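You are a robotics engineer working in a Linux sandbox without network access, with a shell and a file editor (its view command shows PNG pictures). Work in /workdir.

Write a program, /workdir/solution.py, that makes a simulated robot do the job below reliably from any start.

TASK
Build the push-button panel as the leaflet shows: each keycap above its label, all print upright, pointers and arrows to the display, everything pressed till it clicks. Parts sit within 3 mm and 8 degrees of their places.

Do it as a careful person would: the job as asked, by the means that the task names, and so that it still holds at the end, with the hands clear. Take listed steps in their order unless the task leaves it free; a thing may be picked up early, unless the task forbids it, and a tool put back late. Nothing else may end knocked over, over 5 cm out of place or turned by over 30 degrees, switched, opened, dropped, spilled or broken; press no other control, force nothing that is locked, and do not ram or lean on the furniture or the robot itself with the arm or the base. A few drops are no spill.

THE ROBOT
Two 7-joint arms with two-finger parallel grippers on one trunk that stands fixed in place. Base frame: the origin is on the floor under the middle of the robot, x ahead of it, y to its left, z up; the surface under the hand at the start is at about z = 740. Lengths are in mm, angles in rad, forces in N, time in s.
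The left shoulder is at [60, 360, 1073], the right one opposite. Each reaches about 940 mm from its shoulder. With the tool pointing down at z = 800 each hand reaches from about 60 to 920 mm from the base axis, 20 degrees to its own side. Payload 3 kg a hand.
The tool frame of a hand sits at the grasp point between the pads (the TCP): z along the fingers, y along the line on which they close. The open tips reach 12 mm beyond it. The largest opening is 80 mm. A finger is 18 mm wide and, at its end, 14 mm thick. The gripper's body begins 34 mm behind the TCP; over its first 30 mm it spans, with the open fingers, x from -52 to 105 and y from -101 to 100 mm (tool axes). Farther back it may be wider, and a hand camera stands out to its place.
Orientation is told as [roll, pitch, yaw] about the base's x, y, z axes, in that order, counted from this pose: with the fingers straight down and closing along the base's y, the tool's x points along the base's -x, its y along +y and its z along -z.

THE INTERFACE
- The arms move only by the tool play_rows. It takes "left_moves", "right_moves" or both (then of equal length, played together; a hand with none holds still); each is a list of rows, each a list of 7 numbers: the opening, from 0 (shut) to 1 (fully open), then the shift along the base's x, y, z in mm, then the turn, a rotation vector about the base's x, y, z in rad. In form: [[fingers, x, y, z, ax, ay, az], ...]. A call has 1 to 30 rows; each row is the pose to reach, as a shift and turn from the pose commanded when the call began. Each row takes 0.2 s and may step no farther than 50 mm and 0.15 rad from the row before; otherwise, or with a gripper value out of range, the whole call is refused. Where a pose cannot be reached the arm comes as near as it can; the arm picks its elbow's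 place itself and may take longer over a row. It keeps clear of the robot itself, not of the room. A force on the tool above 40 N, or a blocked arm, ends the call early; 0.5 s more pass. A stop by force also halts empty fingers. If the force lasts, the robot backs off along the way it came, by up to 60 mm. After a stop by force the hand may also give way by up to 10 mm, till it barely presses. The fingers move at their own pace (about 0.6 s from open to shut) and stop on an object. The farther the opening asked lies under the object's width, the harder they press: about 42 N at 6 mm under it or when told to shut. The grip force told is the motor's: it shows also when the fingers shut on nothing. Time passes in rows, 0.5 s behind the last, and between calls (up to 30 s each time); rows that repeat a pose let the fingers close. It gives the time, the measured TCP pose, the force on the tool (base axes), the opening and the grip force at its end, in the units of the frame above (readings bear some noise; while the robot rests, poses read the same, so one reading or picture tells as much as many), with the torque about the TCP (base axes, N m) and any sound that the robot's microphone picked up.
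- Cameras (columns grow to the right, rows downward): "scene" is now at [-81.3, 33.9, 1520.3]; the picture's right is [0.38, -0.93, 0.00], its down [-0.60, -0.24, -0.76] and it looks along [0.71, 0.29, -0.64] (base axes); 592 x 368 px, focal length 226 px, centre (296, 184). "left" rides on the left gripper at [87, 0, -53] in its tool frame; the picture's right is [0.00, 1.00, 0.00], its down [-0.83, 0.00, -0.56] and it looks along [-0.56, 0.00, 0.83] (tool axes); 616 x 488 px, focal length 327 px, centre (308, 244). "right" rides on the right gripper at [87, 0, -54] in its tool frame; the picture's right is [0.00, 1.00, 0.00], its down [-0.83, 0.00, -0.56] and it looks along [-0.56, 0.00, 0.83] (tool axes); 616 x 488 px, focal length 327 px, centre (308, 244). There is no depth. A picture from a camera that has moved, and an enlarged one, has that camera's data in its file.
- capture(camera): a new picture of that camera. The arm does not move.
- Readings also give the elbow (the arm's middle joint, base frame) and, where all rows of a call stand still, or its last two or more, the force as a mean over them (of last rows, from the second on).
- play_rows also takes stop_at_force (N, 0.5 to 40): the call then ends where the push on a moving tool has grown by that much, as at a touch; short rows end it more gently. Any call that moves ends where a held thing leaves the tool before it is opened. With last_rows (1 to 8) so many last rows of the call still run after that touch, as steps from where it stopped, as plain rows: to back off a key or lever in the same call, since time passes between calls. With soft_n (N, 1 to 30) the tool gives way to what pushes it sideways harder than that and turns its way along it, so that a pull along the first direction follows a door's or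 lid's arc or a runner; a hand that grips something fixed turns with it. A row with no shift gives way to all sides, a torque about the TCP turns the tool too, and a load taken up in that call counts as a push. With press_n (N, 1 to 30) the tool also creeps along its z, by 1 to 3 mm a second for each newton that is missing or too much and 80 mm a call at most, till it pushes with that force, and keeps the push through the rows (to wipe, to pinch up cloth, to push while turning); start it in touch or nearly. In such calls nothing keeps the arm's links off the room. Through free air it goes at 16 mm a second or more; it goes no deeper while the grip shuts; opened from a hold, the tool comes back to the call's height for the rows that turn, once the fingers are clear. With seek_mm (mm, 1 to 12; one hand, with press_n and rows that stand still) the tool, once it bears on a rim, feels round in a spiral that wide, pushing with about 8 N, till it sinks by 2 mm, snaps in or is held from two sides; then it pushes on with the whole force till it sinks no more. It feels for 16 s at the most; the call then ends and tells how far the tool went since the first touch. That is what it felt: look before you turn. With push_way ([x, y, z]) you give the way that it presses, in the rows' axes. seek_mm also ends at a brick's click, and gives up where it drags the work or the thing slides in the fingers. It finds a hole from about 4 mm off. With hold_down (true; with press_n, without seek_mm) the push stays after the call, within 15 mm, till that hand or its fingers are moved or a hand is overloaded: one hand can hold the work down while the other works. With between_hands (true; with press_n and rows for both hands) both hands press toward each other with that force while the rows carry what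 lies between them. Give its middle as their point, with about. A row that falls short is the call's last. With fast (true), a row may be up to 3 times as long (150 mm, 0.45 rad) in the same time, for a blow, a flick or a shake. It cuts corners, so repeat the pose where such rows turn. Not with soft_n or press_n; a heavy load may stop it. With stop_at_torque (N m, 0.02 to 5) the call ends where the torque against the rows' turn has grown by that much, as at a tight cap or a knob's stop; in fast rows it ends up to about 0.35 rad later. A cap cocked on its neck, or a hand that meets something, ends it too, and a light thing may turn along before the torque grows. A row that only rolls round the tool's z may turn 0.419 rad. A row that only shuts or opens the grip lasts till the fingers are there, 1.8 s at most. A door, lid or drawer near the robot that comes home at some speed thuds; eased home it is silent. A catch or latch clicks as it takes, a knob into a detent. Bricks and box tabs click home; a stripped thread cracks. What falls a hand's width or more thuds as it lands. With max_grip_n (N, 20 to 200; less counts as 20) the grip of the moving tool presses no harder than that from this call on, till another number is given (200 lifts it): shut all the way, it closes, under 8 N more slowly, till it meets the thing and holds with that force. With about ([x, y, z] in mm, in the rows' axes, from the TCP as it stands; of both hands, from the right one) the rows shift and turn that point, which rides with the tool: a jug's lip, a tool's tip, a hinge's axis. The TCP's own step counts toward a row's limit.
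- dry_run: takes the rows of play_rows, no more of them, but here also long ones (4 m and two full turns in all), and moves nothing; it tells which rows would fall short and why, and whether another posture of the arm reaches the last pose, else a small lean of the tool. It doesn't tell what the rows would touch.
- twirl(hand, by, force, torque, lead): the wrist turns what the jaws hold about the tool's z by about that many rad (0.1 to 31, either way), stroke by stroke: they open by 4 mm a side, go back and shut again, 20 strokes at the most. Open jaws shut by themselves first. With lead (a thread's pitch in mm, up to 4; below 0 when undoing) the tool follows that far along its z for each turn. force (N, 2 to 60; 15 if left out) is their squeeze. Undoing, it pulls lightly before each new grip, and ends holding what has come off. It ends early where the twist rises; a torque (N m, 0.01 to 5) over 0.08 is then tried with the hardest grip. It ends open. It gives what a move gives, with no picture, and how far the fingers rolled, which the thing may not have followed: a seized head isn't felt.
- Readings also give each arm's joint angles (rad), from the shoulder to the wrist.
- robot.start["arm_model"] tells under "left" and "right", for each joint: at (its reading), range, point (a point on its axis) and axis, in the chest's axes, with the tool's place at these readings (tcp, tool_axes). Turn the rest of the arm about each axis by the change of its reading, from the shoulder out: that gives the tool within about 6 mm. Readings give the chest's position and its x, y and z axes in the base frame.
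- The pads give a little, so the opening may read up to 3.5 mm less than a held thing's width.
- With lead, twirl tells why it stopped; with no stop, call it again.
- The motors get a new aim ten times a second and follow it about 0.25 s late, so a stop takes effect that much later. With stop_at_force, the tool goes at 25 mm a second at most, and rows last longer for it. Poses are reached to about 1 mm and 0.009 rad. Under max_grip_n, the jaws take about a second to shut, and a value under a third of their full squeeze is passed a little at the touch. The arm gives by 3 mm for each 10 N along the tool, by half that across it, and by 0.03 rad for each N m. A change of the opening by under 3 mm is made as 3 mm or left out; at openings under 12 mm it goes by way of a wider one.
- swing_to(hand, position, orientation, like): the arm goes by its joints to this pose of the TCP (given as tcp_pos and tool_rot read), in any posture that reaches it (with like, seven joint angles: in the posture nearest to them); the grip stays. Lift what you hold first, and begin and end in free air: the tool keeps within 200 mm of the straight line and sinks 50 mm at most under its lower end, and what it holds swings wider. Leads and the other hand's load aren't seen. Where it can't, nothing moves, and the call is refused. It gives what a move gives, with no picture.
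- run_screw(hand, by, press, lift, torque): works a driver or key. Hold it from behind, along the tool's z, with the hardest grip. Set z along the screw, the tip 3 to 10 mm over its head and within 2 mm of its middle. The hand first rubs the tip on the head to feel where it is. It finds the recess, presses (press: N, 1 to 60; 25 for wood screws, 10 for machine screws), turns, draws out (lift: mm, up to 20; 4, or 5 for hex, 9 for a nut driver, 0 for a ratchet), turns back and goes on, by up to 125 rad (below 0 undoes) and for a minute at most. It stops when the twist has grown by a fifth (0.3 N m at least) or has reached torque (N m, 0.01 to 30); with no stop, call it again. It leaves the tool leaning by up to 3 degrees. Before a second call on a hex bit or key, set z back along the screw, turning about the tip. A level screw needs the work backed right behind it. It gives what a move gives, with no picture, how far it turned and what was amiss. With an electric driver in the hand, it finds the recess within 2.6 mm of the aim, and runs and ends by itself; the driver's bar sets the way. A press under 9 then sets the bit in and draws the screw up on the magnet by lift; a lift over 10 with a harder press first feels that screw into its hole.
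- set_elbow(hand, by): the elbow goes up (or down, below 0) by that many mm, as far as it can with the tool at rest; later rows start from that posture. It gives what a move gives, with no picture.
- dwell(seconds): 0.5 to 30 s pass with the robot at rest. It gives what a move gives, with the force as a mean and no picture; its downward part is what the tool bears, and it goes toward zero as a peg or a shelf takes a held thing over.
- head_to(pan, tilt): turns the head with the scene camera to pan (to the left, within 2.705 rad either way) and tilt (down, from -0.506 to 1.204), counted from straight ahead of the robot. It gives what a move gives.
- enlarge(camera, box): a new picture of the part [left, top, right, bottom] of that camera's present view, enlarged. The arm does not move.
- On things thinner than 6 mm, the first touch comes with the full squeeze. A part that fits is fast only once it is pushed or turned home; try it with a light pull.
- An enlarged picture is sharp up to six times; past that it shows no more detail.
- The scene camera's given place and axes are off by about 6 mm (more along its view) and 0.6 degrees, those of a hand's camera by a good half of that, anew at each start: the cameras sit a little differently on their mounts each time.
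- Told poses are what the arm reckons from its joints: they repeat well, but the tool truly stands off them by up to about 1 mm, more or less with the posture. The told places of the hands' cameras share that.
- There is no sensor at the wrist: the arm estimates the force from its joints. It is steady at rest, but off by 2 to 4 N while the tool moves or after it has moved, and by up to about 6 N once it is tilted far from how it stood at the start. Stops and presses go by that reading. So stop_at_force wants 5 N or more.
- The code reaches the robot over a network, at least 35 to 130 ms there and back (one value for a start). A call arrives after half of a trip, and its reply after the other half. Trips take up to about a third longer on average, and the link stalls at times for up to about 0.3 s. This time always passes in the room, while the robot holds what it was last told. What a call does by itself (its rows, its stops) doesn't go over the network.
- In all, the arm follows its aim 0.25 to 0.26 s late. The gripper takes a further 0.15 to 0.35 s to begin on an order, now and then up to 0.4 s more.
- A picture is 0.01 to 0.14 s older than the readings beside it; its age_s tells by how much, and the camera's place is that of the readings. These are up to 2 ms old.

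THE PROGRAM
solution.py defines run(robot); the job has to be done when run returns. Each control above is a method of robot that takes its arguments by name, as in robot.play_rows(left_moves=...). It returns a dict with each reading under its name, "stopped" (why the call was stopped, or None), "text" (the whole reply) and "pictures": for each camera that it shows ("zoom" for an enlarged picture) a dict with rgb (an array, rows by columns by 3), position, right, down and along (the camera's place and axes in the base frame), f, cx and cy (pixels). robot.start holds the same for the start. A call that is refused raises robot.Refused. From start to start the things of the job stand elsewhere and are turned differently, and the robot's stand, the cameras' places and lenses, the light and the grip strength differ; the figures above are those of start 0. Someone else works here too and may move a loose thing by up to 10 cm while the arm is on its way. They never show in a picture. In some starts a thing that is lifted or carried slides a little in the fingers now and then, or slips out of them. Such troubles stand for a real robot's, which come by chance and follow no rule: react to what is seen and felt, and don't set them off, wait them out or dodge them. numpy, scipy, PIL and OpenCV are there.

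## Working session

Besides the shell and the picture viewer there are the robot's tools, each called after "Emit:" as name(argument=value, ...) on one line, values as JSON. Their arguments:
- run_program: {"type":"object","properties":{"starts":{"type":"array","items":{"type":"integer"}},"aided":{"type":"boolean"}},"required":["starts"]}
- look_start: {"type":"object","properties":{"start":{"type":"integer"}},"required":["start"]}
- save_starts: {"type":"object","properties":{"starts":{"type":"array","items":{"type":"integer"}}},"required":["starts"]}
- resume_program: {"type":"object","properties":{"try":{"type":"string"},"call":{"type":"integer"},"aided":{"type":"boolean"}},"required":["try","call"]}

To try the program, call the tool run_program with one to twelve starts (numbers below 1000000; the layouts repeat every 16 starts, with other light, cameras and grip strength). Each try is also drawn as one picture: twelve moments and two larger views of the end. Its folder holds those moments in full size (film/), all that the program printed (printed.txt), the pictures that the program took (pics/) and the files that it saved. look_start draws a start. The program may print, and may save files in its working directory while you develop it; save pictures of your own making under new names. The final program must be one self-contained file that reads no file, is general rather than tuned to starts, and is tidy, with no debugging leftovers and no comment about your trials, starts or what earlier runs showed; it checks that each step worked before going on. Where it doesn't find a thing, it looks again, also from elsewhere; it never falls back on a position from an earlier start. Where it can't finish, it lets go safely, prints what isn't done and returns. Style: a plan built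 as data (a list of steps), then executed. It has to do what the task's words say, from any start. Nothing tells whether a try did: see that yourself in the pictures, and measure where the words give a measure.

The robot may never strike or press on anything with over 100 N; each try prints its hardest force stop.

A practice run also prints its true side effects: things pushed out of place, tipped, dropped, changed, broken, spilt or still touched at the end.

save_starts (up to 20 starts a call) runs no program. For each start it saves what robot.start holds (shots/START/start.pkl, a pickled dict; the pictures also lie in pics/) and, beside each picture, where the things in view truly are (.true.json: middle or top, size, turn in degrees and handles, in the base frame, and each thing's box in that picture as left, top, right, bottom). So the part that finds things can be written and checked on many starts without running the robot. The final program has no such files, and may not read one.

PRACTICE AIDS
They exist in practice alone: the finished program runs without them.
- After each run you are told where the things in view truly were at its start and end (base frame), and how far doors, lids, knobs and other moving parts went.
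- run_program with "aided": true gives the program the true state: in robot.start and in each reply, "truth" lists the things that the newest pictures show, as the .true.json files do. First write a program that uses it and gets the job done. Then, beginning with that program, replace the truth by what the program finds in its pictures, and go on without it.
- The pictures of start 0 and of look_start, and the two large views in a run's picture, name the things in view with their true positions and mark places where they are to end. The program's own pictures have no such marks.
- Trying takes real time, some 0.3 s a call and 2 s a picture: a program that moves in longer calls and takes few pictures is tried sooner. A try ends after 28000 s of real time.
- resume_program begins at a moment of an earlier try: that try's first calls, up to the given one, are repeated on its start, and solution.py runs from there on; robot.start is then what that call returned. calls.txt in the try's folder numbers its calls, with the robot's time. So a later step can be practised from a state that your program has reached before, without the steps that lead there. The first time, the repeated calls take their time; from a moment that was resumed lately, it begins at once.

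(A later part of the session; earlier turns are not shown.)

View /workdir/pics/a.png

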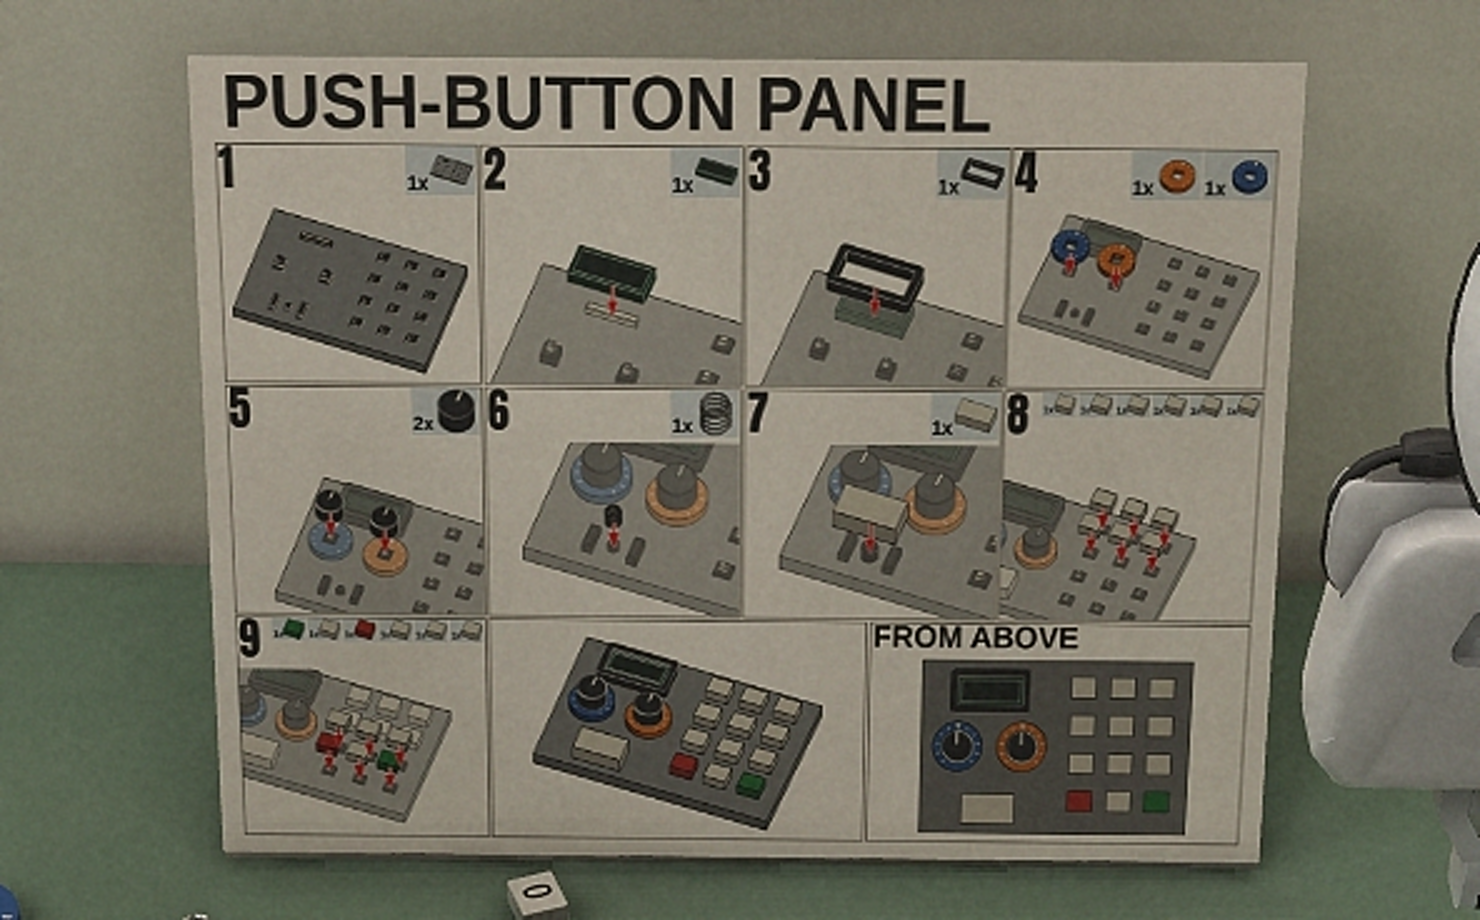

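View /workdir/runs/003_start1/film.png

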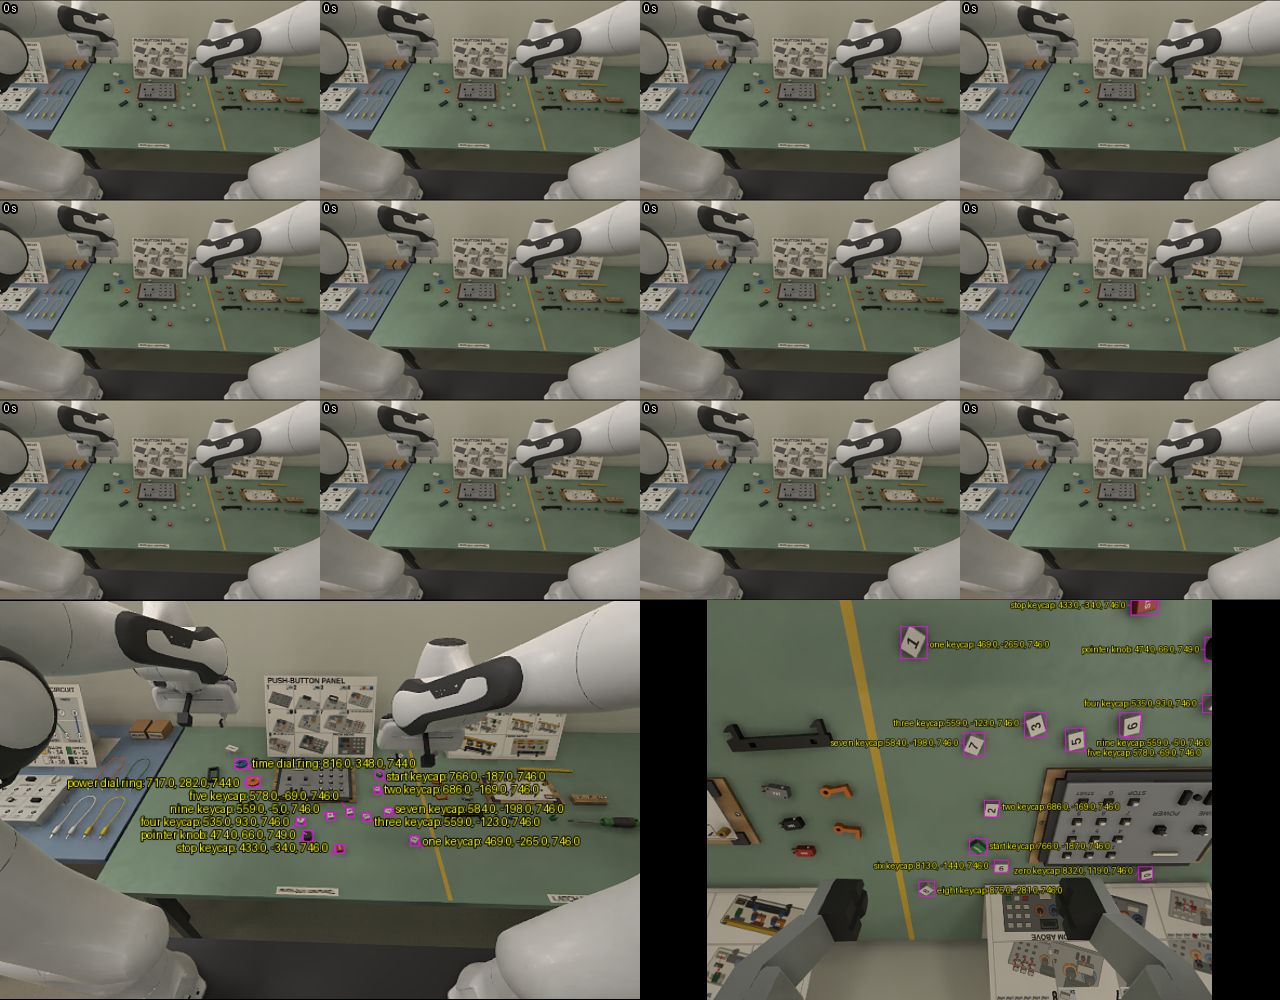

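```bash
cd /workdir; python3 -c "
import cv2,glob,numpy as np
fs=sorted(glob.glob('runs/003_start1/pics/*zoom*.png'))
cv2.imwrite('pics/a.png', cv2.resize(np.vstack([cv2.imread(f) for f in fs[1:]]),None,fx=2,fy=2,interpolation=cv2.INTER_CUBIC))
"
```

```text
(no output)
```

View /workdir/pics/a.png

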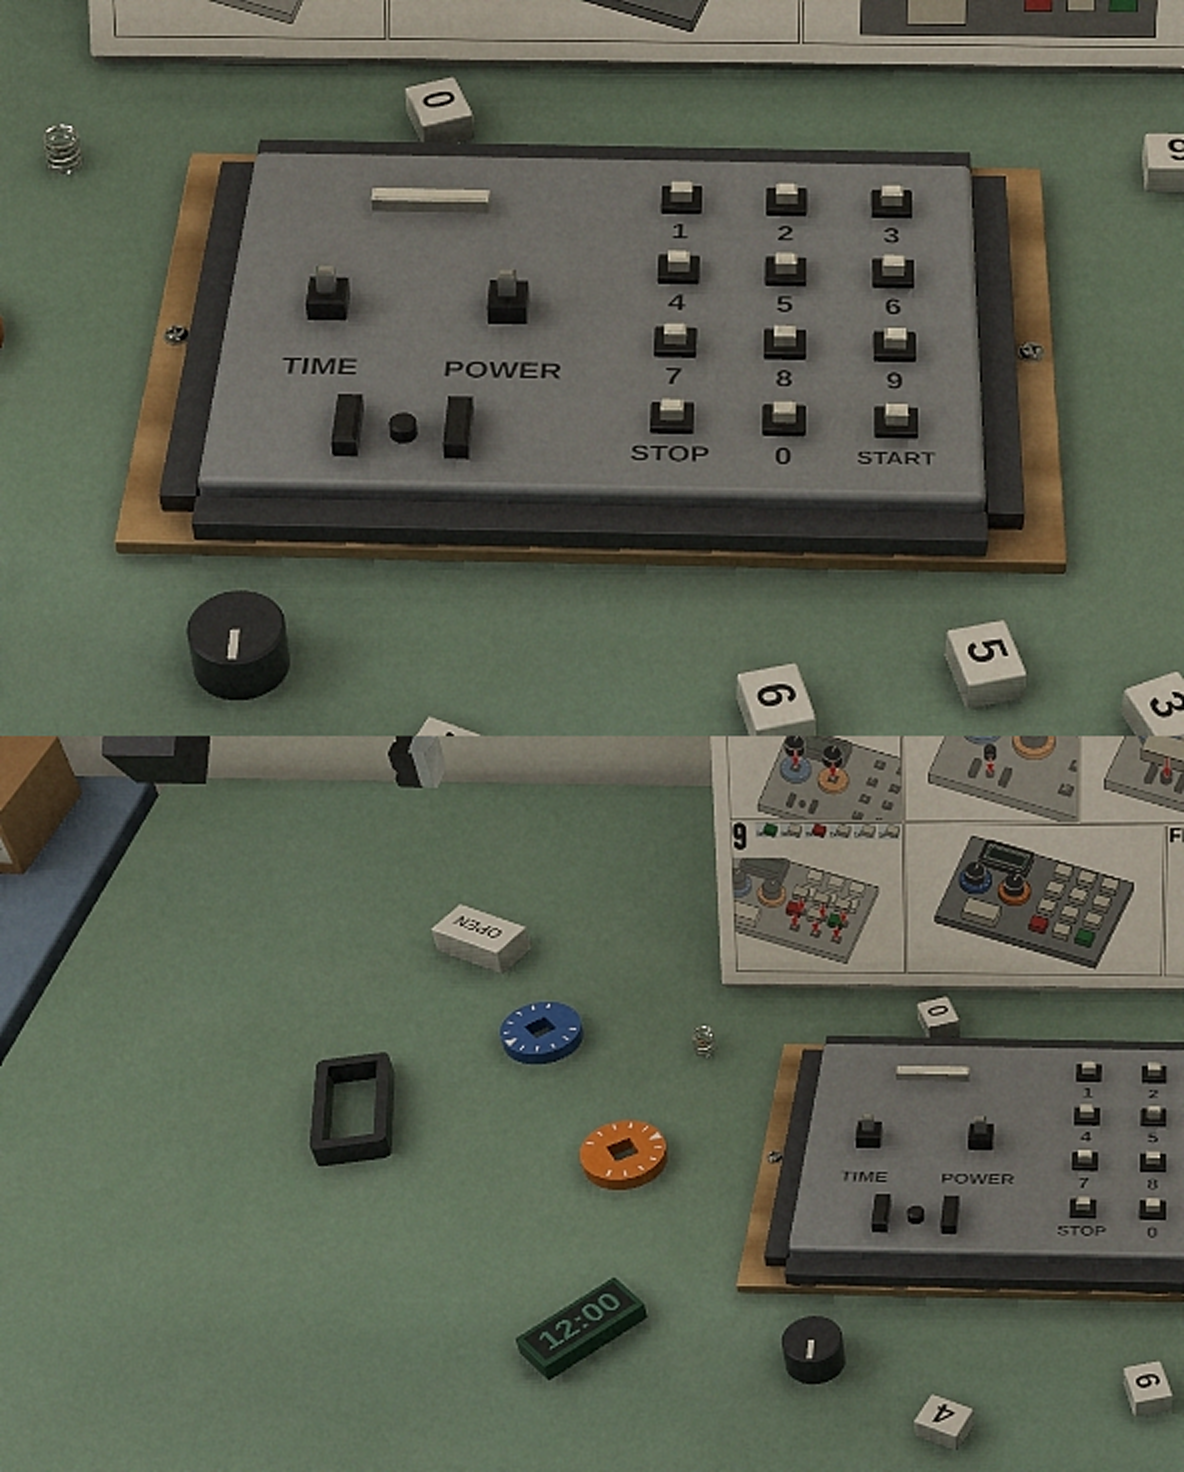

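```bash
cd /workdir; cat > solution.py <<'EOF'
import numpy as np, pickle
def run(robot):
    p = robot.start["pictures"]["scene"]
    print(robot.start.keys())
    def proj(X):
        d=np.array(X)-p["position"]
        return p["cx"]+p["f"]*d@p["right"]/(d@p["along"]), p["cy"]+p["f"]*d@p["down"]/(d@p["along"])
    L=np.array(robot.start["left_tcp_pos"]); R=np.array(robot.start["right_tcp_pos"])
    dl=np.array([520,380,1100])-L; dr=np.array([520,-420,1100])-R
    n=int(max(np.linalg.norm(dl),np.linalg.norm(dr))/45)+1
    r=robot.play_rows(left_moves=[[1,*(dl*(i+1)/n),0,0,0] for i in range(n)], right_moves=[[1,*(dr*(i+1)/n),0,0,0] for i in range(n)])
    print(r["text"]); print(r.keys()); print(r["pictures"].keys())
    r=robot.head_to(pan=0,tilt=0.8)
    print(r.keys(), r["pictures"].keys())
    r=robot.capture(camera="scene")
    p=r["pictures"]["scene"]
    u,v=proj([760,0,790]); w=p["f"]*0.3
    r = robot.enlarge(camera="scene", box=[int(u-w),int(v-w*.62),int(u+w),int(v+w*.62)])
    print([t["name"] for t in r["truth"]["things"]] if isinstance(r["truth"],dict) else [t["name"] for t in r["truth"]])
    u,v=proj([680,0,760]); w=p["f"]*0.2
    r = robot.enlarge(camera="scene", box=[int(u-w),int(v-w*.62),int(u+w),int(v+w*.62)])
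    print(r["truth"])
EOF
```

```text
(no output)
```

Emit:
run_program(starts=[0,2,3,4], aided=true)

```text
start 0: the program ran to its end; ended at 3 s after 5 calls; force stops 0; side effects: none; picture: runs/004_start0/film.png
truly, at the start (base frame, mm): time dial ring middle [509.0, 228.0, 744.0], turned -154.0 degrees; power dial ring middle [404.0, 365.0, 744.0], turned -127.0 degrees; button spring middle [795.0, 181.0, 746.0], turned -156.0 degrees; seven keycap middle [675.0, -131.0, 746.0], turned 104.0 degrees; start keycap middle [709.0, -204.0, 746.0], turned -88.0 degrees; two keycap middle [548.0, -185.0, 746.0], turned 66.0 degrees; four keycap middle [772.0, -140.0, 746.0], turned 125.0 degrees; nine keycap middle [581.0, -252.0, 746.0], turned 178.0 degrees; zero keycap middle [469.0, -38.0, 746.0], turned -134.0 degrees; stop keycap middle [788.0, 132.0, 746.0], turned -174.0 degrees; one keycap middle [732.0, -92.0, 746.0], turned 145.0 degrees; six keycap middle [511.0, 7.0, 746.0], turned -81.0 degrees; three keycap middle [456.0, 45.0, 746.0], turned 7.0 degrees; eight keycap middle [553.0, -70.0, 746.0], turned -98.0 degrees; five keycap middle [627.0, -154.0, 746.0], turned 13.0 degrees; pointer knob middle [672.0, 319.0, 749.0], turned -5.0 degrees
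truly, at the end (base frame, mm): time dial ring middle [509.0, 228.0, 744.0], turned -154.0 degrees; power dial ring middle [404.0, 365.0, 744.0], turned -127.0 degrees; button spring middle [795.0, 181.0, 746.0], turned -156.0 degrees; seven keycap middle [675.0, -131.0, 746.0], turned 104.0 degrees; start keycap middle [709.0, -204.0, 746.0], turned -88.0 degrees; two keycap middle [548.0, -185.0, 746.0], turned 66.0 degrees; four keycap middle [772.0, -140.0, 746.0], turned 125.0 degrees; nine keycap middle [581.0, -252.0, 746.0], turned 178.0 degrees; zero keycap middle [469.0, -38.0, 746.0], turned -134.0 degrees; stop keycap middle [788.0, 132.0, 746.0], turned -174.0 degrees; one keycap middle [732.0, -92.0, 746.0], turned 145.0 degrees; eight keycap middle [553.0, -70.0, 746.0], turned -98.0 degrees; five keycap middle [627.0, -154.0, 746.0], turned 13.0 degrees; pointer knob middle [672.0, 319.0, 749.0], turned -5.0 degrees; pointer knob middle [857.0, 443.0, 749.0], turned -104.0 degrees; clock display middle [660.0, 410.0, 745.0], turned 27.0 degrees
ower dial ring', 'button spring', 'seven keycap', 'start keycap', 'two keycap', 'four keycap', 'nine keycap', 'zero keycap', 'stop keycap', 'one keycap', 'six keycap', 'three keycap', 'eight keycap', 'five keycap', 'pointer knob']
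[{'name': 'time dial ring', 'centre': [509.0, 228.0, 744.0], 'size': [46.0, 46.0, 8.0], 'yaw': -154.0, 'tilt': 0, 'foot_top_z': [740.0, 748.0]}, {'name': 'power dial ring', 'centre': [404.0, 365.0, 744.0], 'size': [46.0, 46.0, 8.0], 'yaw': -127.0, 'tilt': 0, 'foot_top_z': [740.0, 748.0]}, {'name': 'button spring', 'centre': [795.0, 181.0, 746.0], 'size': [13.0, 13.0, 12.0], 'yaw': -156.0, 'tilt': 0, 'foot_top_z': [740.0, 752.0]}, {'name': 'seven keycap', 'centre': [675.0, -131.0, 746.0], 'size': [23.0, 19.0, 12.0], 'yaw': 104.0, 'tilt': 0, 'foot_top_z': [740.0, 752.0]}, {'name': 'start keycap', 'centre': [709.0, -204.0, 746.0], 'size': [23.0, 19.0, 12.0], 'yaw': -88.0, 'tilt': 0, 'foot_top_z': [740.0, 752.0]}, {'name': 'two keycap', 'centre': [548.0, -185.0, 746.0], 'size': [23.0, 19.0, 12.0], 'yaw': 66.0, 'tilt': 0, 'foot_top_z': [740.0, 752.0]}, {'name': 'four keycap', 'centre': [772.0, -140.0, 746.0], 'size': [23.0, 19.0, 12.0], 'yaw': 125.0, 'tilt': 0, 'foot_top_z': [740.0, 752.0]}, {'name': 'nine keycap', 'centre': [581.0, -252.0, 746.0], 'size': [23.0, 19.0, 12.0], 'yaw': 178.0, 'tilt': 0, 'foot_top_z': [740.0, 752.0]}, {'name': 'zero keycap', 'centre': [469.0, -38.0, 746.0], 'size': [23.0, 19.0, 12.0], 'yaw': -134.0, 'tilt': 0, 'foot_top_z': [740.0, 752.0]}, {'name': 'stop keycap', 'centre': [788.0, 132.0, 746.0], 'size': [23.0, 19.0, 12.0], 'yaw': -174.0, 'tilt': 0, 'foot_top_z': [740.0, 752.0]}, {'name': 'one keycap', 'centre': [732.0, -92.0, 746.0], 'size': [23.0, 19.0, 12.0], 'yaw': 145.0, 'tilt': 0, 'foot_top_z': [740.0, 752.0]}, {'name': 'six keycap', 'centre': [511.0, 7.0, 746.0], 'size': [23.0, 19.0, 12.0], 'yaw': -81.0, 'tilt': 0, 'foot_top_z': [740.0, 752.0]}, {'name': 'three keycap', 'centre': [456.0, 45.0, 746.0], 'size': [23.0, 19.0, 12.0], 'yaw': 7.0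, 'tilt': 0, 'foot_top_z': [740.0, 752.0]}, {'name': 'eight keycap', 'centre': [553.0, -70.0, 746.0], 'size': [23.0, 19.0, 12.0], 'yaw': -98.0, 'tilt': 0, 'foot_top_z': [740.0, 752.0]}, {'name': 'five keycap', 'centre': [627.0, -154.0, 746.0], 'size': [23.0, 19.0, 12.0], 'yaw': 13.0, 'tilt': 0, 'foot_top_z': [740.0, 752.0]}, {'name': 'pointer knob', 'centre': [672.0, 319.0, 749.0], 'size': [30.0, 30.0, 18.0], 'yaw': -5.0, 'tilt': 0, 'foot_top_z': [740.0, 758.0]}]

start 2: the program ran to its end; ended at 4 s after 5 calls; force stops 0; side effects: none; picture: runs/004_start2/film.png
truly, at the start (base frame, mm): time dial ring middle [447.0, 369.0, 744.0], turned -128.0 degrees; power dial ring middle [768.0, 387.0, 744.0], turned 65.0 degrees; button spring middle [444.0, 183.0, 746.0], turned 122.0 degrees; seven keycap middle [521.0, 18.0, 746.0], turned 5.0 degrees; start keycap middle [441.0, -74.0, 746.0], turned 79.0 degrees; two keycap middle [784.0, -133.0, 746.0], turned -117.0 degrees; four keycap middle [580.0, -52.0, 746.0], turned 105.0 degrees; nine keycap middle [834.0, -226.0, 746.0], turned -70.0 degrees; zero keycap middle [502.0, -205.0, 746.0], turned -100.0 degrees; stop keycap middle [789.0, -376.0, 746.0], turned -9.0 degrees; one keycap middle [483.0, -122.0, 746.0], turned 82.0 degrees; six keycap middle [689.0, -201.0, 746.0], turned 150.0 degrees; three keycap middle [462.0, -18.0, 746.0], turned -158.0 degrees; eight keycap middle [545.0, -227.0, 746.0], turned 127.0 degrees; five keycap middle [772.0, -319.0, 746.0], turned -29.0 degrees; pointer knob middle [927.0, 398.0, 749.0], turned -132.0 degrees
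truly, at the end (base frame, mm): time dial ring middle [447.0, 369.0, 744.0], turned -128.0 degrees; power dial ring middle [768.0, 387.0, 744.0], turned 65.0 degrees; button spring middle [444.0, 183.0, 746.0], turned 122.0 degrees; seven keycap middle [521.0, 18.0, 746.0], turned 5.0 degrees; start keycap middle [441.0, -74.0, 746.0], turned 79.0 degrees; two keycap middle [784.0, -133.0, 746.0], turned -117.0 degrees; four keycap middle [580.0, -52.0, 746.0], turned 105.0 degrees; nine keycap middle [834.0, -226.0, 746.0], turned -70.0 degrees; zero keycap middle [502.0, -205.0, 746.0], turned -100.0 degrees; stop keycap middle [789.0, -376.0, 746.0], turned -9.0 degrees; one keycap middle [483.0, -122.0, 746.0], turned 82.0 degrees; six keycap middle [689.0, -201.0, 746.0], turned 150.0 degrees; three keycap middle [462.0, -18.0, 746.0], turned -158.0 degrees; eight keycap middle [545.0, -227.0, 746.0], turned 127.0 degrees; five keycap middle [772.0, -319.0, 746.0], turned -29.0 degrees; pointer knob middle [927.0, 398.0, 749.0], turned -132.0 degrees
r dial ring', 'button spring', 'seven keycap', 'start keycap', 'two keycap', 'four keycap', 'nine keycap', 'zero keycap', 'stop keycap', 'one keycap', 'six keycap', 'three keycap', 'eight keycap', 'five keycap', 'pointer knob']
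[{'name': 'time dial ring', 'centre': [447.0, 369.0, 744.0], 'size': [46.0, 46.0, 8.0], 'yaw': -128.0, 'tilt': 0, 'foot_top_z': [740.0, 748.0]}, {'name': 'power dial ring', 'centre': [768.0, 387.0, 744.0], 'size': [46.0, 46.0, 8.0], 'yaw': 65.0, 'tilt': 0, 'foot_top_z': [740.0, 748.0]}, {'name': 'button spring', 'centre': [444.0, 183.0, 746.0], 'size': [13.0, 13.0, 12.0], 'yaw': 122.0, 'tilt': 0, 'foot_top_z': [740.0, 752.0]}, {'name': 'seven keycap', 'centre': [521.0, 18.0, 746.0], 'size': [23.0, 19.0, 12.0], 'yaw': 5.0, 'tilt': 0, 'foot_top_z': [740.0, 752.0]}, {'name': 'start keycap', 'centre': [441.0, -74.0, 746.0], 'size': [23.0, 19.0, 12.0], 'yaw': 79.0, 'tilt': 0, 'foot_top_z': [740.0, 752.0]}, {'name': 'two keycap', 'centre': [784.0, -133.0, 746.0], 'size': [23.0, 19.0, 12.0], 'yaw': -117.0, 'tilt': 0, 'foot_top_z': [740.0, 752.0]}, {'name': 'four keycap', 'centre': [580.0, -52.0, 746.0], 'size': [23.0, 19.0, 12.0], 'yaw': 105.0, 'tilt': 0, 'foot_top_z': [740.0, 752.0]}, {'name': 'nine keycap', 'centre': [834.0, -226.0, 746.0], 'size': [23.0, 19.0, 12.0], 'yaw': -70.0, 'tilt': 0, 'foot_top_z': [740.0, 752.0]}, {'name': 'zero keycap', 'centre': [502.0, -205.0, 746.0], 'size': [23.0, 19.0, 12.0], 'yaw': -100.0, 'tilt': 0, 'foot_top_z': [740.0, 752.0]}, {'name': 'stop keycap', 'centre': [789.0, -376.0, 746.0], 'size': [23.0, 19.0, 12.0], 'yaw': -9.0, 'tilt': 0, 'foot_top_z': [740.0, 752.0]}, {'name': 'one keycap', 'centre': [483.0, -122.0, 746.0], 'size': [23.0, 19.0, 12.0], 'yaw': 82.0, 'tilt': 0, 'foot_top_z': [740.0, 752.0]}, {'name': 'six keycap', 'centre': [689.0, -201.0, 746.0], 'size': [23.0, 19.0, 12.0], 'yaw': 150.0, 'tilt': 0, 'foot_top_z': [740.0, 752.0]}, {'name': 'three keycap', 'centre': [462.0, -18.0, 746.0], 'size': [23.0, 19.0, 12.0], 'yaw': -158.0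, 'tilt': 0, 'foot_top_z': [740.0, 752.0]}, {'name': 'eight keycap', 'centre': [545.0, -227.0, 746.0], 'size': [23.0, 19.0, 12.0], 'yaw': 127.0, 'tilt': 0, 'foot_top_z': [740.0, 752.0]}, {'name': 'five keycap', 'centre': [772.0, -319.0, 746.0], 'size': [23.0, 19.0, 12.0], 'yaw': -29.0, 'tilt': 0, 'foot_top_z': [740.0, 752.0]}, {'name': 'pointer knob', 'centre': [927.0, 398.0, 749.0], 'size': [30.0, 30.0, 18.0], 'yaw': -132.0, 'tilt': 0, 'foot_top_z': [740.0, 758.0]}]

start 3: the program ran to its end; ended at 4 s after 5 calls; force stops 0; side effects: none; picture: runs/004_start3/film.png
truly, at the start (base frame, mm): time dial ring middle [524.0, -168.0, 744.0], turned 128.0 degrees; power dial ring middle [816.0, 348.0, 744.0], turned -100.0 degrees; button spring middle [639.0, 371.0, 746.0], turned -110.0 degrees; seven keycap middle [554.0, -88.0, 746.0], turned 7.0 degrees; start keycap middle [730.0, -388.0, 746.0], turned 21.0 degrees; two keycap middle [776.0, -237.0, 746.0], turned 74.0 degrees; four keycap middle [586.0, 33.0, 746.0], turned -22.0 degrees; nine keycap middle [891.0, -313.0, 746.0], turned 152.0 degrees; zero keycap middle [671.0, -234.0, 746.0], turned -158.0 degrees; stop keycap middle [562.0, -319.0, 746.0], turned 81.0 degrees; one keycap middle [595.0, -28.0, 746.0], turned -47.0 degrees; six keycap middle [616.0, -244.0, 746.0], turned -50.0 degrees; three keycap middle [736.0, -318.0, 746.0], turned 171.0 degrees; eight keycap middle [691.0, -310.0, 746.0], turned -32.0 degrees; five keycap middle [501.0, -311.0, 746.0], turned -79.0 degrees; pointer knob middle [576.0, 307.0, 749.0], turned -144.0 degrees
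truly, at the end (base frame, mm): time dial ring middle [524.0, -168.0, 744.0], turned 128.0 degrees; power dial ring middle [816.0, 348.0, 744.0], turned -100.0 degrees; button spring middle [639.0, 371.0, 746.0], turned -110.0 degrees; seven keycap middle [554.0, -88.0, 746.0], turned 7.0 degrees; start keycap middle [730.0, -388.0, 746.0], turned 21.0 degrees; two keycap middle [776.0, -237.0, 746.0], turned 74.0 degrees; four keycap middle [586.0, 33.0, 746.0], turned -22.0 degrees; nine keycap middle [891.0, -313.0, 746.0], turned 152.0 degrees; zero keycap middle [671.0, -234.0, 746.0], turned -158.0 degrees; stop keycap middle [562.0, -319.0, 746.0], turned 81.0 degrees; one keycap middle [595.0, -28.0, 746.0], turned -47.0 degrees; six keycap middle [616.0, -244.0, 746.0], turned -50.0 degrees; three keycap middle [736.0, -318.0, 746.0], turned 171.0 degrees; eight keycap middle [691.0, -310.0, 746.0], turned -32.0 degrees; five keycap middle [501.0, -311.0, 746.0], turned -79.0 degrees; pointer knob middle [576.0, 307.0, 749.0], turned -144.0 degrees
dial ring', 'button spring', 'seven keycap', 'start keycap', 'two keycap', 'four keycap', 'nine keycap', 'zero keycap', 'stop keycap', 'one keycap', 'six keycap', 'three keycap', 'eight keycap', 'five keycap', 'pointer knob']
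[{'name': 'time dial ring', 'centre': [524.0, -168.0, 744.0], 'size': [46.0, 46.0, 8.0], 'yaw': 128.0, 'tilt': 0, 'foot_top_z': [740.0, 748.0]}, {'name': 'power dial ring', 'centre': [816.0, 348.0, 744.0], 'size': [46.0, 46.0, 8.0], 'yaw': -100.0, 'tilt': 0, 'foot_top_z': [740.0, 748.0]}, {'name': 'button spring', 'centre': [639.0, 371.0, 746.0], 'size': [13.0, 13.0, 12.0], 'yaw': -110.0, 'tilt': 0, 'foot_top_z': [740.0, 752.0]}, {'name': 'seven keycap', 'centre': [554.0, -88.0, 746.0], 'size': [23.0, 19.0, 12.0], 'yaw': 7.0, 'tilt': 0, 'foot_top_z': [740.0, 752.0]}, {'name': 'start keycap', 'centre': [730.0, -388.0, 746.0], 'size': [23.0, 19.0, 12.0], 'yaw': 21.0, 'tilt': 0, 'foot_top_z': [740.0, 752.0]}, {'name': 'two keycap', 'centre': [776.0, -237.0, 746.0], 'size': [23.0, 19.0, 12.0], 'yaw': 74.0, 'tilt': 0, 'foot_top_z': [740.0, 752.0]}, {'name': 'four keycap', 'centre': [586.0, 33.0, 746.0], 'size': [23.0, 19.0, 12.0], 'yaw': -22.0, 'tilt': 0, 'foot_top_z': [740.0, 752.0]}, {'name': 'nine keycap', 'centre': [891.0, -313.0, 746.0], 'size': [23.0, 19.0, 12.0], 'yaw': 152.0, 'tilt': 0, 'foot_top_z': [740.0, 752.0]}, {'name': 'zero keycap', 'centre': [671.0, -234.0, 746.0], 'size': [23.0, 19.0, 12.0], 'yaw': -158.0, 'tilt': 0, 'foot_top_z': [740.0, 752.0]}, {'name': 'stop keycap', 'centre': [562.0, -319.0, 746.0], 'size': [23.0, 19.0, 12.0], 'yaw': 81.0, 'tilt': 0, 'foot_top_z': [740.0, 752.0]}, {'name': 'one keycap', 'centre': [595.0, -28.0, 746.0], 'size': [23.0, 19.0, 12.0], 'yaw': -47.0, 'tilt': 0, 'foot_top_z': [740.0, 752.0]}, {'name': 'six keycap', 'centre': [616.0, -244.0, 746.0], 'size': [23.0, 19.0, 12.0], 'yaw': -50.0, 'tilt': 0, 'foot_top_z': [740.0, 752.0]}, {'name': 'three keycap', 'centre': [736.0, -318.0, 746.0], 'size': [23.0, 19.0, 12.0], 'yaw': 171.0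, 'tilt': 0, 'foot_top_z': [740.0, 752.0]}, {'name': 'eight keycap', 'centre': [691.0, -310.0, 746.0], 'size': [23.0, 19.0, 12.0], 'yaw': -32.0, 'tilt': 0, 'foot_top_z': [740.0, 752.0]}, {'name': 'five keycap', 'centre': [501.0, -311.0, 746.0], 'size': [23.0, 19.0, 12.0], 'yaw': -79.0, 'tilt': 0, 'foot_top_z': [740.0, 752.0]}, {'name': 'pointer knob', 'centre': [576.0, 307.0, 749.0], 'size': [30.0, 30.0, 18.0], 'yaw': -144.0, 'tilt': 0, 'foot_top_z': [740.0, 758.0]}]

start 4: the program ran to its end; ended at 3 s after 5 calls; force stops 0; side effects: none; picture: runs/004_start4/film.png
truly, at the start (base frame, mm): time dial ring middle [880.0, 339.0, 744.0], turned -156.0 degrees; power dial ring middle [519.0, 192.0, 744.0], turned -66.0 degrees; button spring middle [753.0, 185.0, 746.0], turned 35.0 degrees; seven keycap middle [554.0, -275.0, 746.0], turned 33.0 degrees; start keycap middle [440.0, 29.0, 746.0], turned 78.0 degrees; two keycap middle [649.0, -385.0, 746.0], turned -148.0 degrees; four keycap middle [705.0, -221.0, 746.0], turned -115.0 degrees; nine keycap middle [392.0, -345.0, 746.0], turned -78.0 degrees; zero keycap middle [873.0, -272.0, 746.0], turned 52.0 degrees; stop keycap middle [502.0, -1.0, 746.0], turned 44.0 degrees; one keycap middle [597.0, -176.0, 746.0], turned 175.0 degrees; six keycap middle [779.0, -192.0, 746.0], turned -67.0 degrees; three keycap middle [750.0, -288.0, 746.0], turned -13.0 degrees; eight keycap middle [639.0, -257.0, 746.0], turned -120.0 degrees; five keycap middle [588.0, -322.0, 746.0], turned 89.0 degrees; pointer knob middle [783.0, -20.0, 749.0], turned -75.0 degrees
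truly, at the end (base frame, mm): time dial ring middle [880.0, 339.0, 744.0], turned -156.0 degrees; power dial ring middle [519.0, 192.0, 744.0], turned -66.0 degrees; button spring middle [753.0, 185.0, 746.0], turned 35.0 degrees; seven keycap middle [554.0, -275.0, 746.0], turned 33.0 degrees; start keycap middle [440.0, 29.0, 746.0], turned 78.0 degrees; two keycap middle [649.0, -385.0, 746.0], turned -148.0 degrees; four keycap middle [705.0, -221.0, 746.0], turned -115.0 degrees; nine keycap middle [392.0, -345.0, 746.0], turned -78.0 degrees; zero keycap middle [873.0, -272.0, 746.0], turned 52.0 degrees; stop keycap middle [502.0, -1.0, 746.0], turned 44.0 degrees; one keycap middle [597.0, -176.0, 746.0], turned 175.0 degrees; six keycap middle [779.0, -192.0, 746.0], turned -67.0 degrees; three keycap middle [750.0, -288.0, 746.0], turned -13.0 degrees; eight keycap middle [639.0, -257.0, 746.0], turned -120.0 degrees; five keycap middle [588.0, -322.0, 746.0], turned 89.0 degrees; pointer knob middle [783.0, -20.0, 749.0], turned -75.0 degrees
r dial ring', 'button spring', 'seven keycap', 'start keycap', 'two keycap', 'four keycap', 'nine keycap', 'zero keycap', 'stop keycap', 'one keycap', 'six keycap', 'three keycap', 'eight keycap', 'five keycap', 'pointer knob']
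[{'name': 'time dial ring', 'centre': [880.0, 339.0, 744.0], 'size': [46.0, 46.0, 8.0], 'yaw': -156.0, 'tilt': 0, 'foot_top_z': [740.0, 748.0]}, {'name': 'power dial ring', 'centre': [519.0, 192.0, 744.0], 'size': [46.0, 46.0, 8.0], 'yaw': -66.0, 'tilt': 0, 'foot_top_z': [740.0, 748.0]}, {'name': 'button spring', 'centre': [753.0, 185.0, 746.0], 'size': [13.0, 13.0, 12.0], 'yaw': 35.0, 'tilt': 0, 'foot_top_z': [740.0, 752.0]}, {'name': 'seven keycap', 'centre': [554.0, -275.0, 746.0], 'size': [23.0, 19.0, 12.0], 'yaw': 33.0, 'tilt': 0, 'foot_top_z': [740.0, 752.0]}, {'name': 'start keycap', 'centre': [440.0, 29.0, 746.0], 'size': [23.0, 19.0, 12.0], 'yaw': 78.0, 'tilt': 0, 'foot_top_z': [740.0, 752.0]}, {'name': 'two keycap', 'centre': [649.0, -385.0, 746.0], 'size': [23.0, 19.0, 12.0], 'yaw': -148.0, 'tilt': 0, 'foot_top_z': [740.0, 752.0]}, {'name': 'four keycap', 'centre': [705.0, -221.0, 746.0], 'size': [23.0, 19.0, 12.0], 'yaw': -115.0, 'tilt': 0, 'foot_top_z': [740.0, 752.0]}, {'name': 'nine keycap', 'centre': [392.0, -345.0, 746.0], 'size': [23.0, 19.0, 12.0], 'yaw': -78.0, 'tilt': 0, 'foot_top_z': [740.0, 752.0]}, {'name': 'zero keycap', 'centre': [873.0, -272.0, 746.0], 'size': [23.0, 19.0, 12.0], 'yaw': 52.0, 'tilt': 0, 'foot_top_z': [740.0, 752.0]}, {'name': 'stop keycap', 'centre': [502.0, -1.0, 746.0], 'size': [23.0, 19.0, 12.0], 'yaw': 44.0, 'tilt': 0, 'foot_top_z': [740.0, 752.0]}, {'name': 'one keycap', 'centre': [597.0, -176.0, 746.0], 'size': [23.0, 19.0, 12.0], 'yaw': 175.0, 'tilt': 0, 'foot_top_z': [740.0, 752.0]}, {'name': 'six keycap', 'centre': [779.0, -192.0, 746.0], 'size': [23.0, 19.0, 12.0], 'yaw': -67.0, 'tilt': 0, 'foot_top_z': [740.0, 752.0]}, {'name': 'three keycap', 'centre': [750.0, -288.0, 746.0], 'size': [23.0, 19.0, 12.0], 'yaw': -13.0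, 'tilt': 0, 'foot_top_z': [740.0, 752.0]}, {'name': 'eight keycap', 'centre': [639.0, -257.0, 746.0], 'size': [23.0, 19.0, 12.0], 'yaw': -120.0, 'tilt': 0, 'foot_top_z': [740.0, 752.0]}, {'name': 'five keycap', 'centre': [588.0, -322.0, 746.0], 'size': [23.0, 19.0, 12.0], 'yaw': 89.0, 'tilt': 0, 'foot_top_z': [740.0, 752.0]}, {'name': 'pointer knob', 'centre': [783.0, -20.0, 749.0], 'size': [30.0, 30.0, 18.0], 'yaw': -75.0, 'tilt': 0, 'foot_top_z': [740.0, 758.0]}]
```

```bash
cd /workdir; head -c 2500 runs/004_start0/printed.txt; echo; cat runs/004_start0/calls.txt; ls runs/004_start0/pics; python3 -c "
import cv2,glob,numpy as np
rows=[]
for s in [0,2,3,4]:
    fs=sorted(glob.glob(f'runs/004_start{s}/pics/*zoom*.png'))
    rows.append(np.hstack([cv2.imread(f) for f in fs]))
cv2.imwrite('pics/a.png', np.vstack(rows))
"
```

```text
dict_keys(['stopped', 'text', 'time', 'left_tcp_pos', 'left_tool_rot', 'left_force', 'left_torque', 'left_gripper_width', 'left_gripper_force', 'left_joint angles', 'left_elbow', 'right_tcp_pos', 'right_tool_rot', 'right_force', 'right_torque', 'right_gripper_width', 'right_gripper_force', 'right_joint angles', 'right_elbow', 'chest position', 'chest axes', 'head pan, tilt', 'truth', 'pictures', 'arm_model'])
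time: 1.9
left_tcp_pos: [520.3, 380.2, 1099.6]
left_tool_rot: [0.0, -0.002, 0.0]
left_force: [-0.7, 0.1, -0.3]
left_torque: [0.04, 0.01, -0.16]
left_gripper_width: 80.0
left_gripper_force: 0.0
left_joint angles: [0.014, -0.284, -0.052, 2.306, -0.017, 1.119, -0.028]
left_elbow: [49.7, 364.0, 1399.1]
right_tcp_pos: [519.6, -420.3, 1100.3]
right_tool_rot: [0.004, 0.0, 0.002]
right_force: [1.1, -0.3, -0.3]
right_torque: [0.06, 0.13, 0.05]
right_gripper_width: 80.0
right_gripper_force: 0.1
right_joint angles: [0.082, -0.281, -0.199, 2.293, -0.058, 1.124, -0.086]
right_elbow: [52.0, -377.0, 1399.0]
left joints allow a turn about the tool's z of: [4.363, -2.094]
right joints allow a turn about the tool's z of: [2.269, -4.363]
chest position: [0.1, 0.3, 1073.1]
chest axes: [[1.0, 0.0, -0.0003], [0.0, 1.0, -0.0002], [0.0003, 0.0002, 1.0]]
head pan, tilt: [0.389, 0.7]
dict_keys(['stopped', 'text', 'time', 'left_tcp_pos', 'left_tool_rot', 'left_force', 'left_torque', 'left_gripper_width', 'left_gripper_force', 'left_joint angles', 'left_elbow', 'right_tcp_pos', 'right_tool_rot', 'right_force', 'right_torque', 'right_gripper_width', 'right_gripper_force', 'right_joint angles', 'right_elbow', "left joints allow a turn about the tool's z of", "right joints allow a turn about the tool's z of", 'chest position', 'chest axes', 'head pan, tilt', 'truth', 'pictures'])
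dict_keys([])
dict_keys(['stopped', 'text', 'time', 'left_tcp_pos', 'left_tool_rot', 'left_force', 'left_torque', 'left_gripper_width', 'left_gripper_force', 'left_joint angles', 'left_elbow', 'right_tcp_pos', 'right_tool_rot', 'right_force', 'right_torque', 'right_gripper_width', 'right_gripper_force', 'right_joint angles', 'right_elbow', 'chest position', 'chest axes', 'head pan, tilt', 'truth', 'pictures']) dict_keys([])
['time dial ring', 'power dial ring', 'button spring', 'seven keycap', 'start keycap', 'two keycap', 'four keycap', 'nine keycap', 'zero keycap', 'stop keycap', 'one keycap', 'six keycap', 'three keycap', 'eight keycap', 'five keycap', 'pointer knob']
[{'name': 'time dial ring', 'centre
1 1.9 s play_rows
2 3.2 s head_to
3 3.3 s capture
4 3.3 s enlarge
5 3.4 s enlarge
000_left.json
000_left.png
000_right.json
000_right.png
000_scene.json
000_scene.png
003_scene.json
003_scene.png
004_zoom.json
004_zoom.png
005_zoom.json
005_zoom.png
```

View /workdir/pics/a.png

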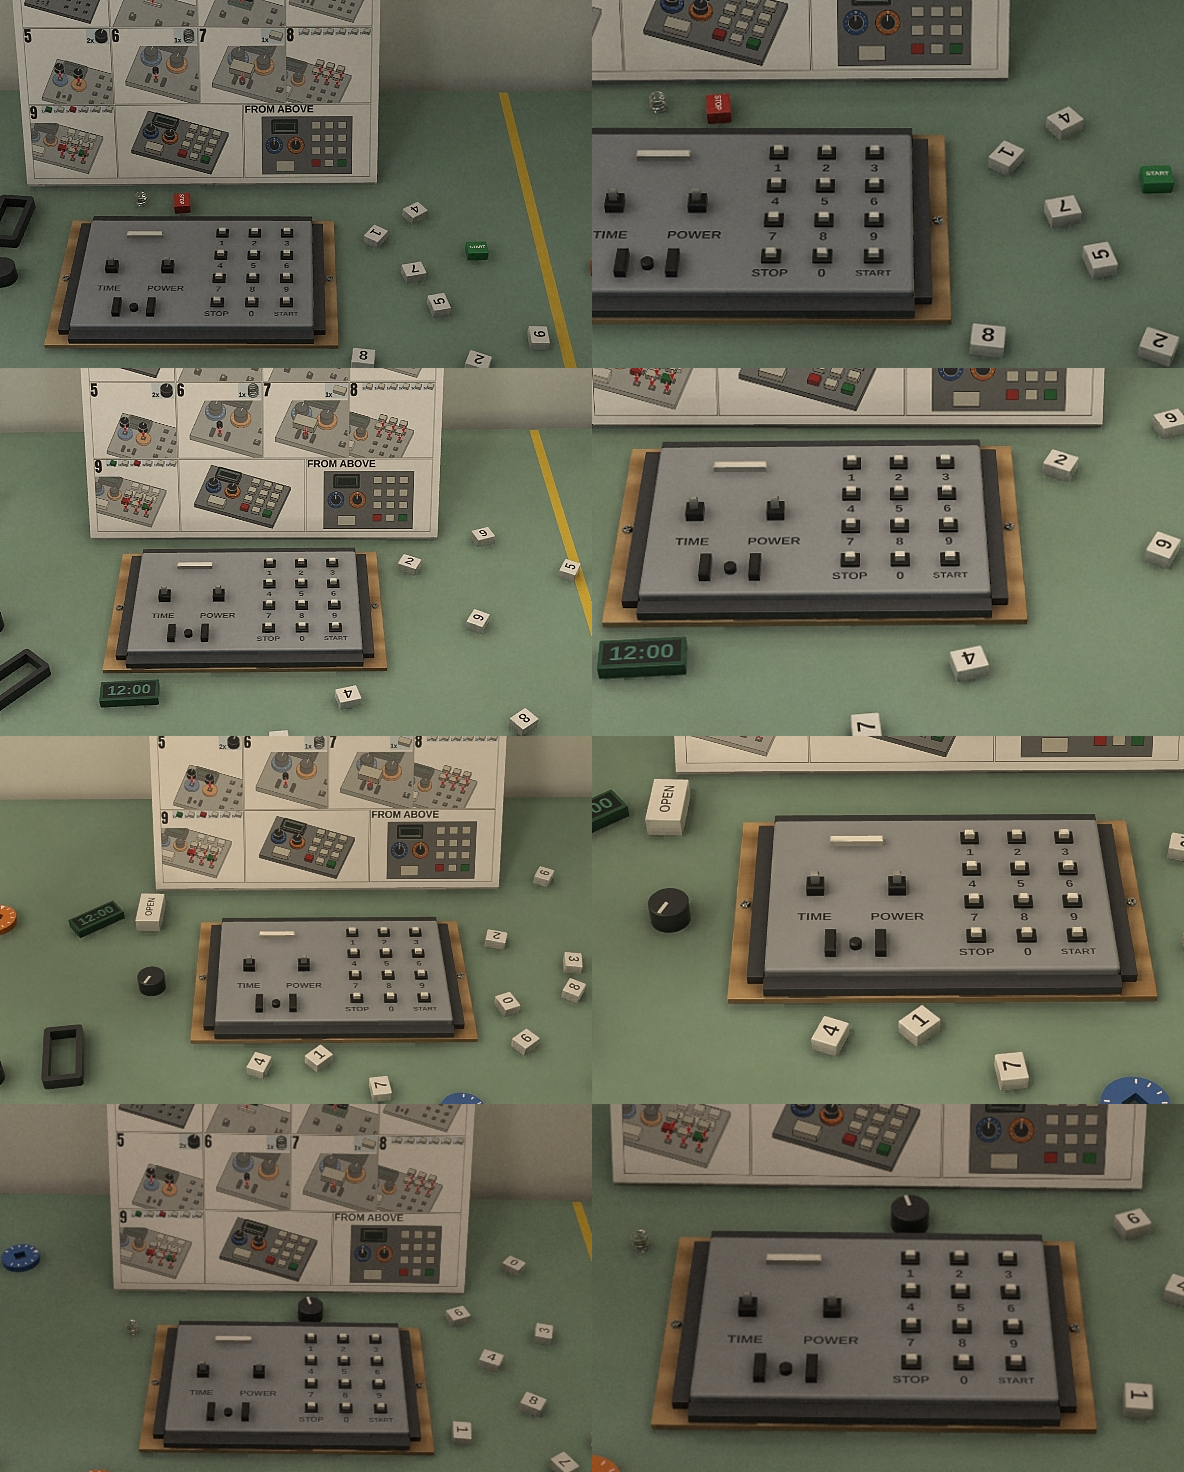

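```bash
cd /workdir; cat > /tmp/c.py <<'EOF'
import pickle, numpy as np, cv2
from scipy.spatial.transform import Rotation as Rot
R0=np.diag([-1.,1,-1])
np.set_printoptions(precision=3,suppress=True,linewidth=200)
ims=[]
for s in range(16):
    st=pickle.load(open(f'shots/{s}/start.pkl','rb'))
    o=[]
    for h in ['left','right']:
        p=st['pictures'][h]; R=Rot.from_euler('xyz',st[h+'_tool_rot']).as_matrix()@R0
        o.append((R.T@(p['position']-st[h+'_tcp_pos'])).round(1)); o.append(R.T@p['along']); o.append(p['f'])
    print(s,*o)
    ims.append(st['pictures']['left']['rgb'][320:440,80:540])
cv2.imwrite('pics/a.png',np.vstack([np.hstack(ims[i*2:i*2+2]) for i in range(6)])[:,:,::-1])
EOF
python3 /tmp/c.py
```

```text
0 [ 86.6   0.6 -53.5] [-0.564 -0.001  0.826] 326.6 [ 85.4   0.  -53.6] [-0.564 -0.     0.826] 326.6
1 [ 86.8   0.5 -53.7] [-0.563  0.     0.827] 326.6 [ 80.6   0.8 -46.3] [-0.563 -0.     0.827] 326.6
2 [ 86.9   0.  -53.5] [-0.562 -0.003  0.827] 326.6 [ 86.5   1.2 -53.6] [-0.564 -0.002  0.826] 326.6
3 [ 86.2   0.2 -53.5] [-0.563  0.     0.827] 326.6 [ 86.8  -0.5 -53.5] [-0.563 -0.001  0.827] 326.6
4 [ 86.4   0.2 -53.7] [-0.561 -0.001  0.828] 326.6 [ 87.3  -0.5 -53.7] [-0.562 -0.     0.827] 326.6
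5 [ 86.3   0.  -53.7] [-0.562  0.001  0.827] 326.6 [ 85.9  -0.4 -53.8] [-0.562  0.     0.827] 326.6
6 [ 86.   -0.1 -53.8] [-0.56  -0.001  0.828] 326.6 [ 87.1  -0.9 -53.6] [-0.561  0.     0.828] 326.6
7 [ 86.6   0.3 -53.5] [-0.563  0.002  0.827] 326.6 [ 85.6  -0.1 -53.7] [-0.563  0.001  0.827] 326.6
8 [ 86.9  -0.2 -53.7] [-0.562 -0.     0.827] 326.6 [ 86.9   1.1 -53.7] [-0.562  0.     0.827] 326.6
9 [ 86.3   0.2 -53.7] [-0.563  0.     0.827] 326.6 [ 86.3  -0.9 -53.7] [-0.563 -0.001  0.827] 326.6
10 [ 86.9  -0.5 -53.8] [-0.561 -0.     0.828] 326.6 [ 87.    1.2 -53.5] [-0.561  0.001  0.828] 326.6
11 [ 87.    0.5 -53.6] [-0.563  0.001  0.826] 326.6 [ 85.9   0.3 -53.5] [-0.564  0.001  0.826] 326.6
12 [ 86.9  -0.1 -53.4] [-0.563  0.     0.827] 326.6 [ 86.6   0.9 -53.8] [-0.562  0.     0.827] 326.6
13 [ 86.    0.6 -53.6] [-0.564  0.     0.826] 326.6 [ 86.5  -1.  -53.9] [-0.562 -0.     0.827] 326.6
14 [ 86.7  -0.5 -53.6] [-0.562  0.     0.827] 326.6 [ 87.7   0.2 -53.6] [-0.561  0.001  0.828] 326.6
15 [ 86.9   0.1 -53.4] [-0.563  0.001  0.826] 326.6 [ 85.6  -0.1 -53.5] [-0.563 -0.     0.827] 326.6
```

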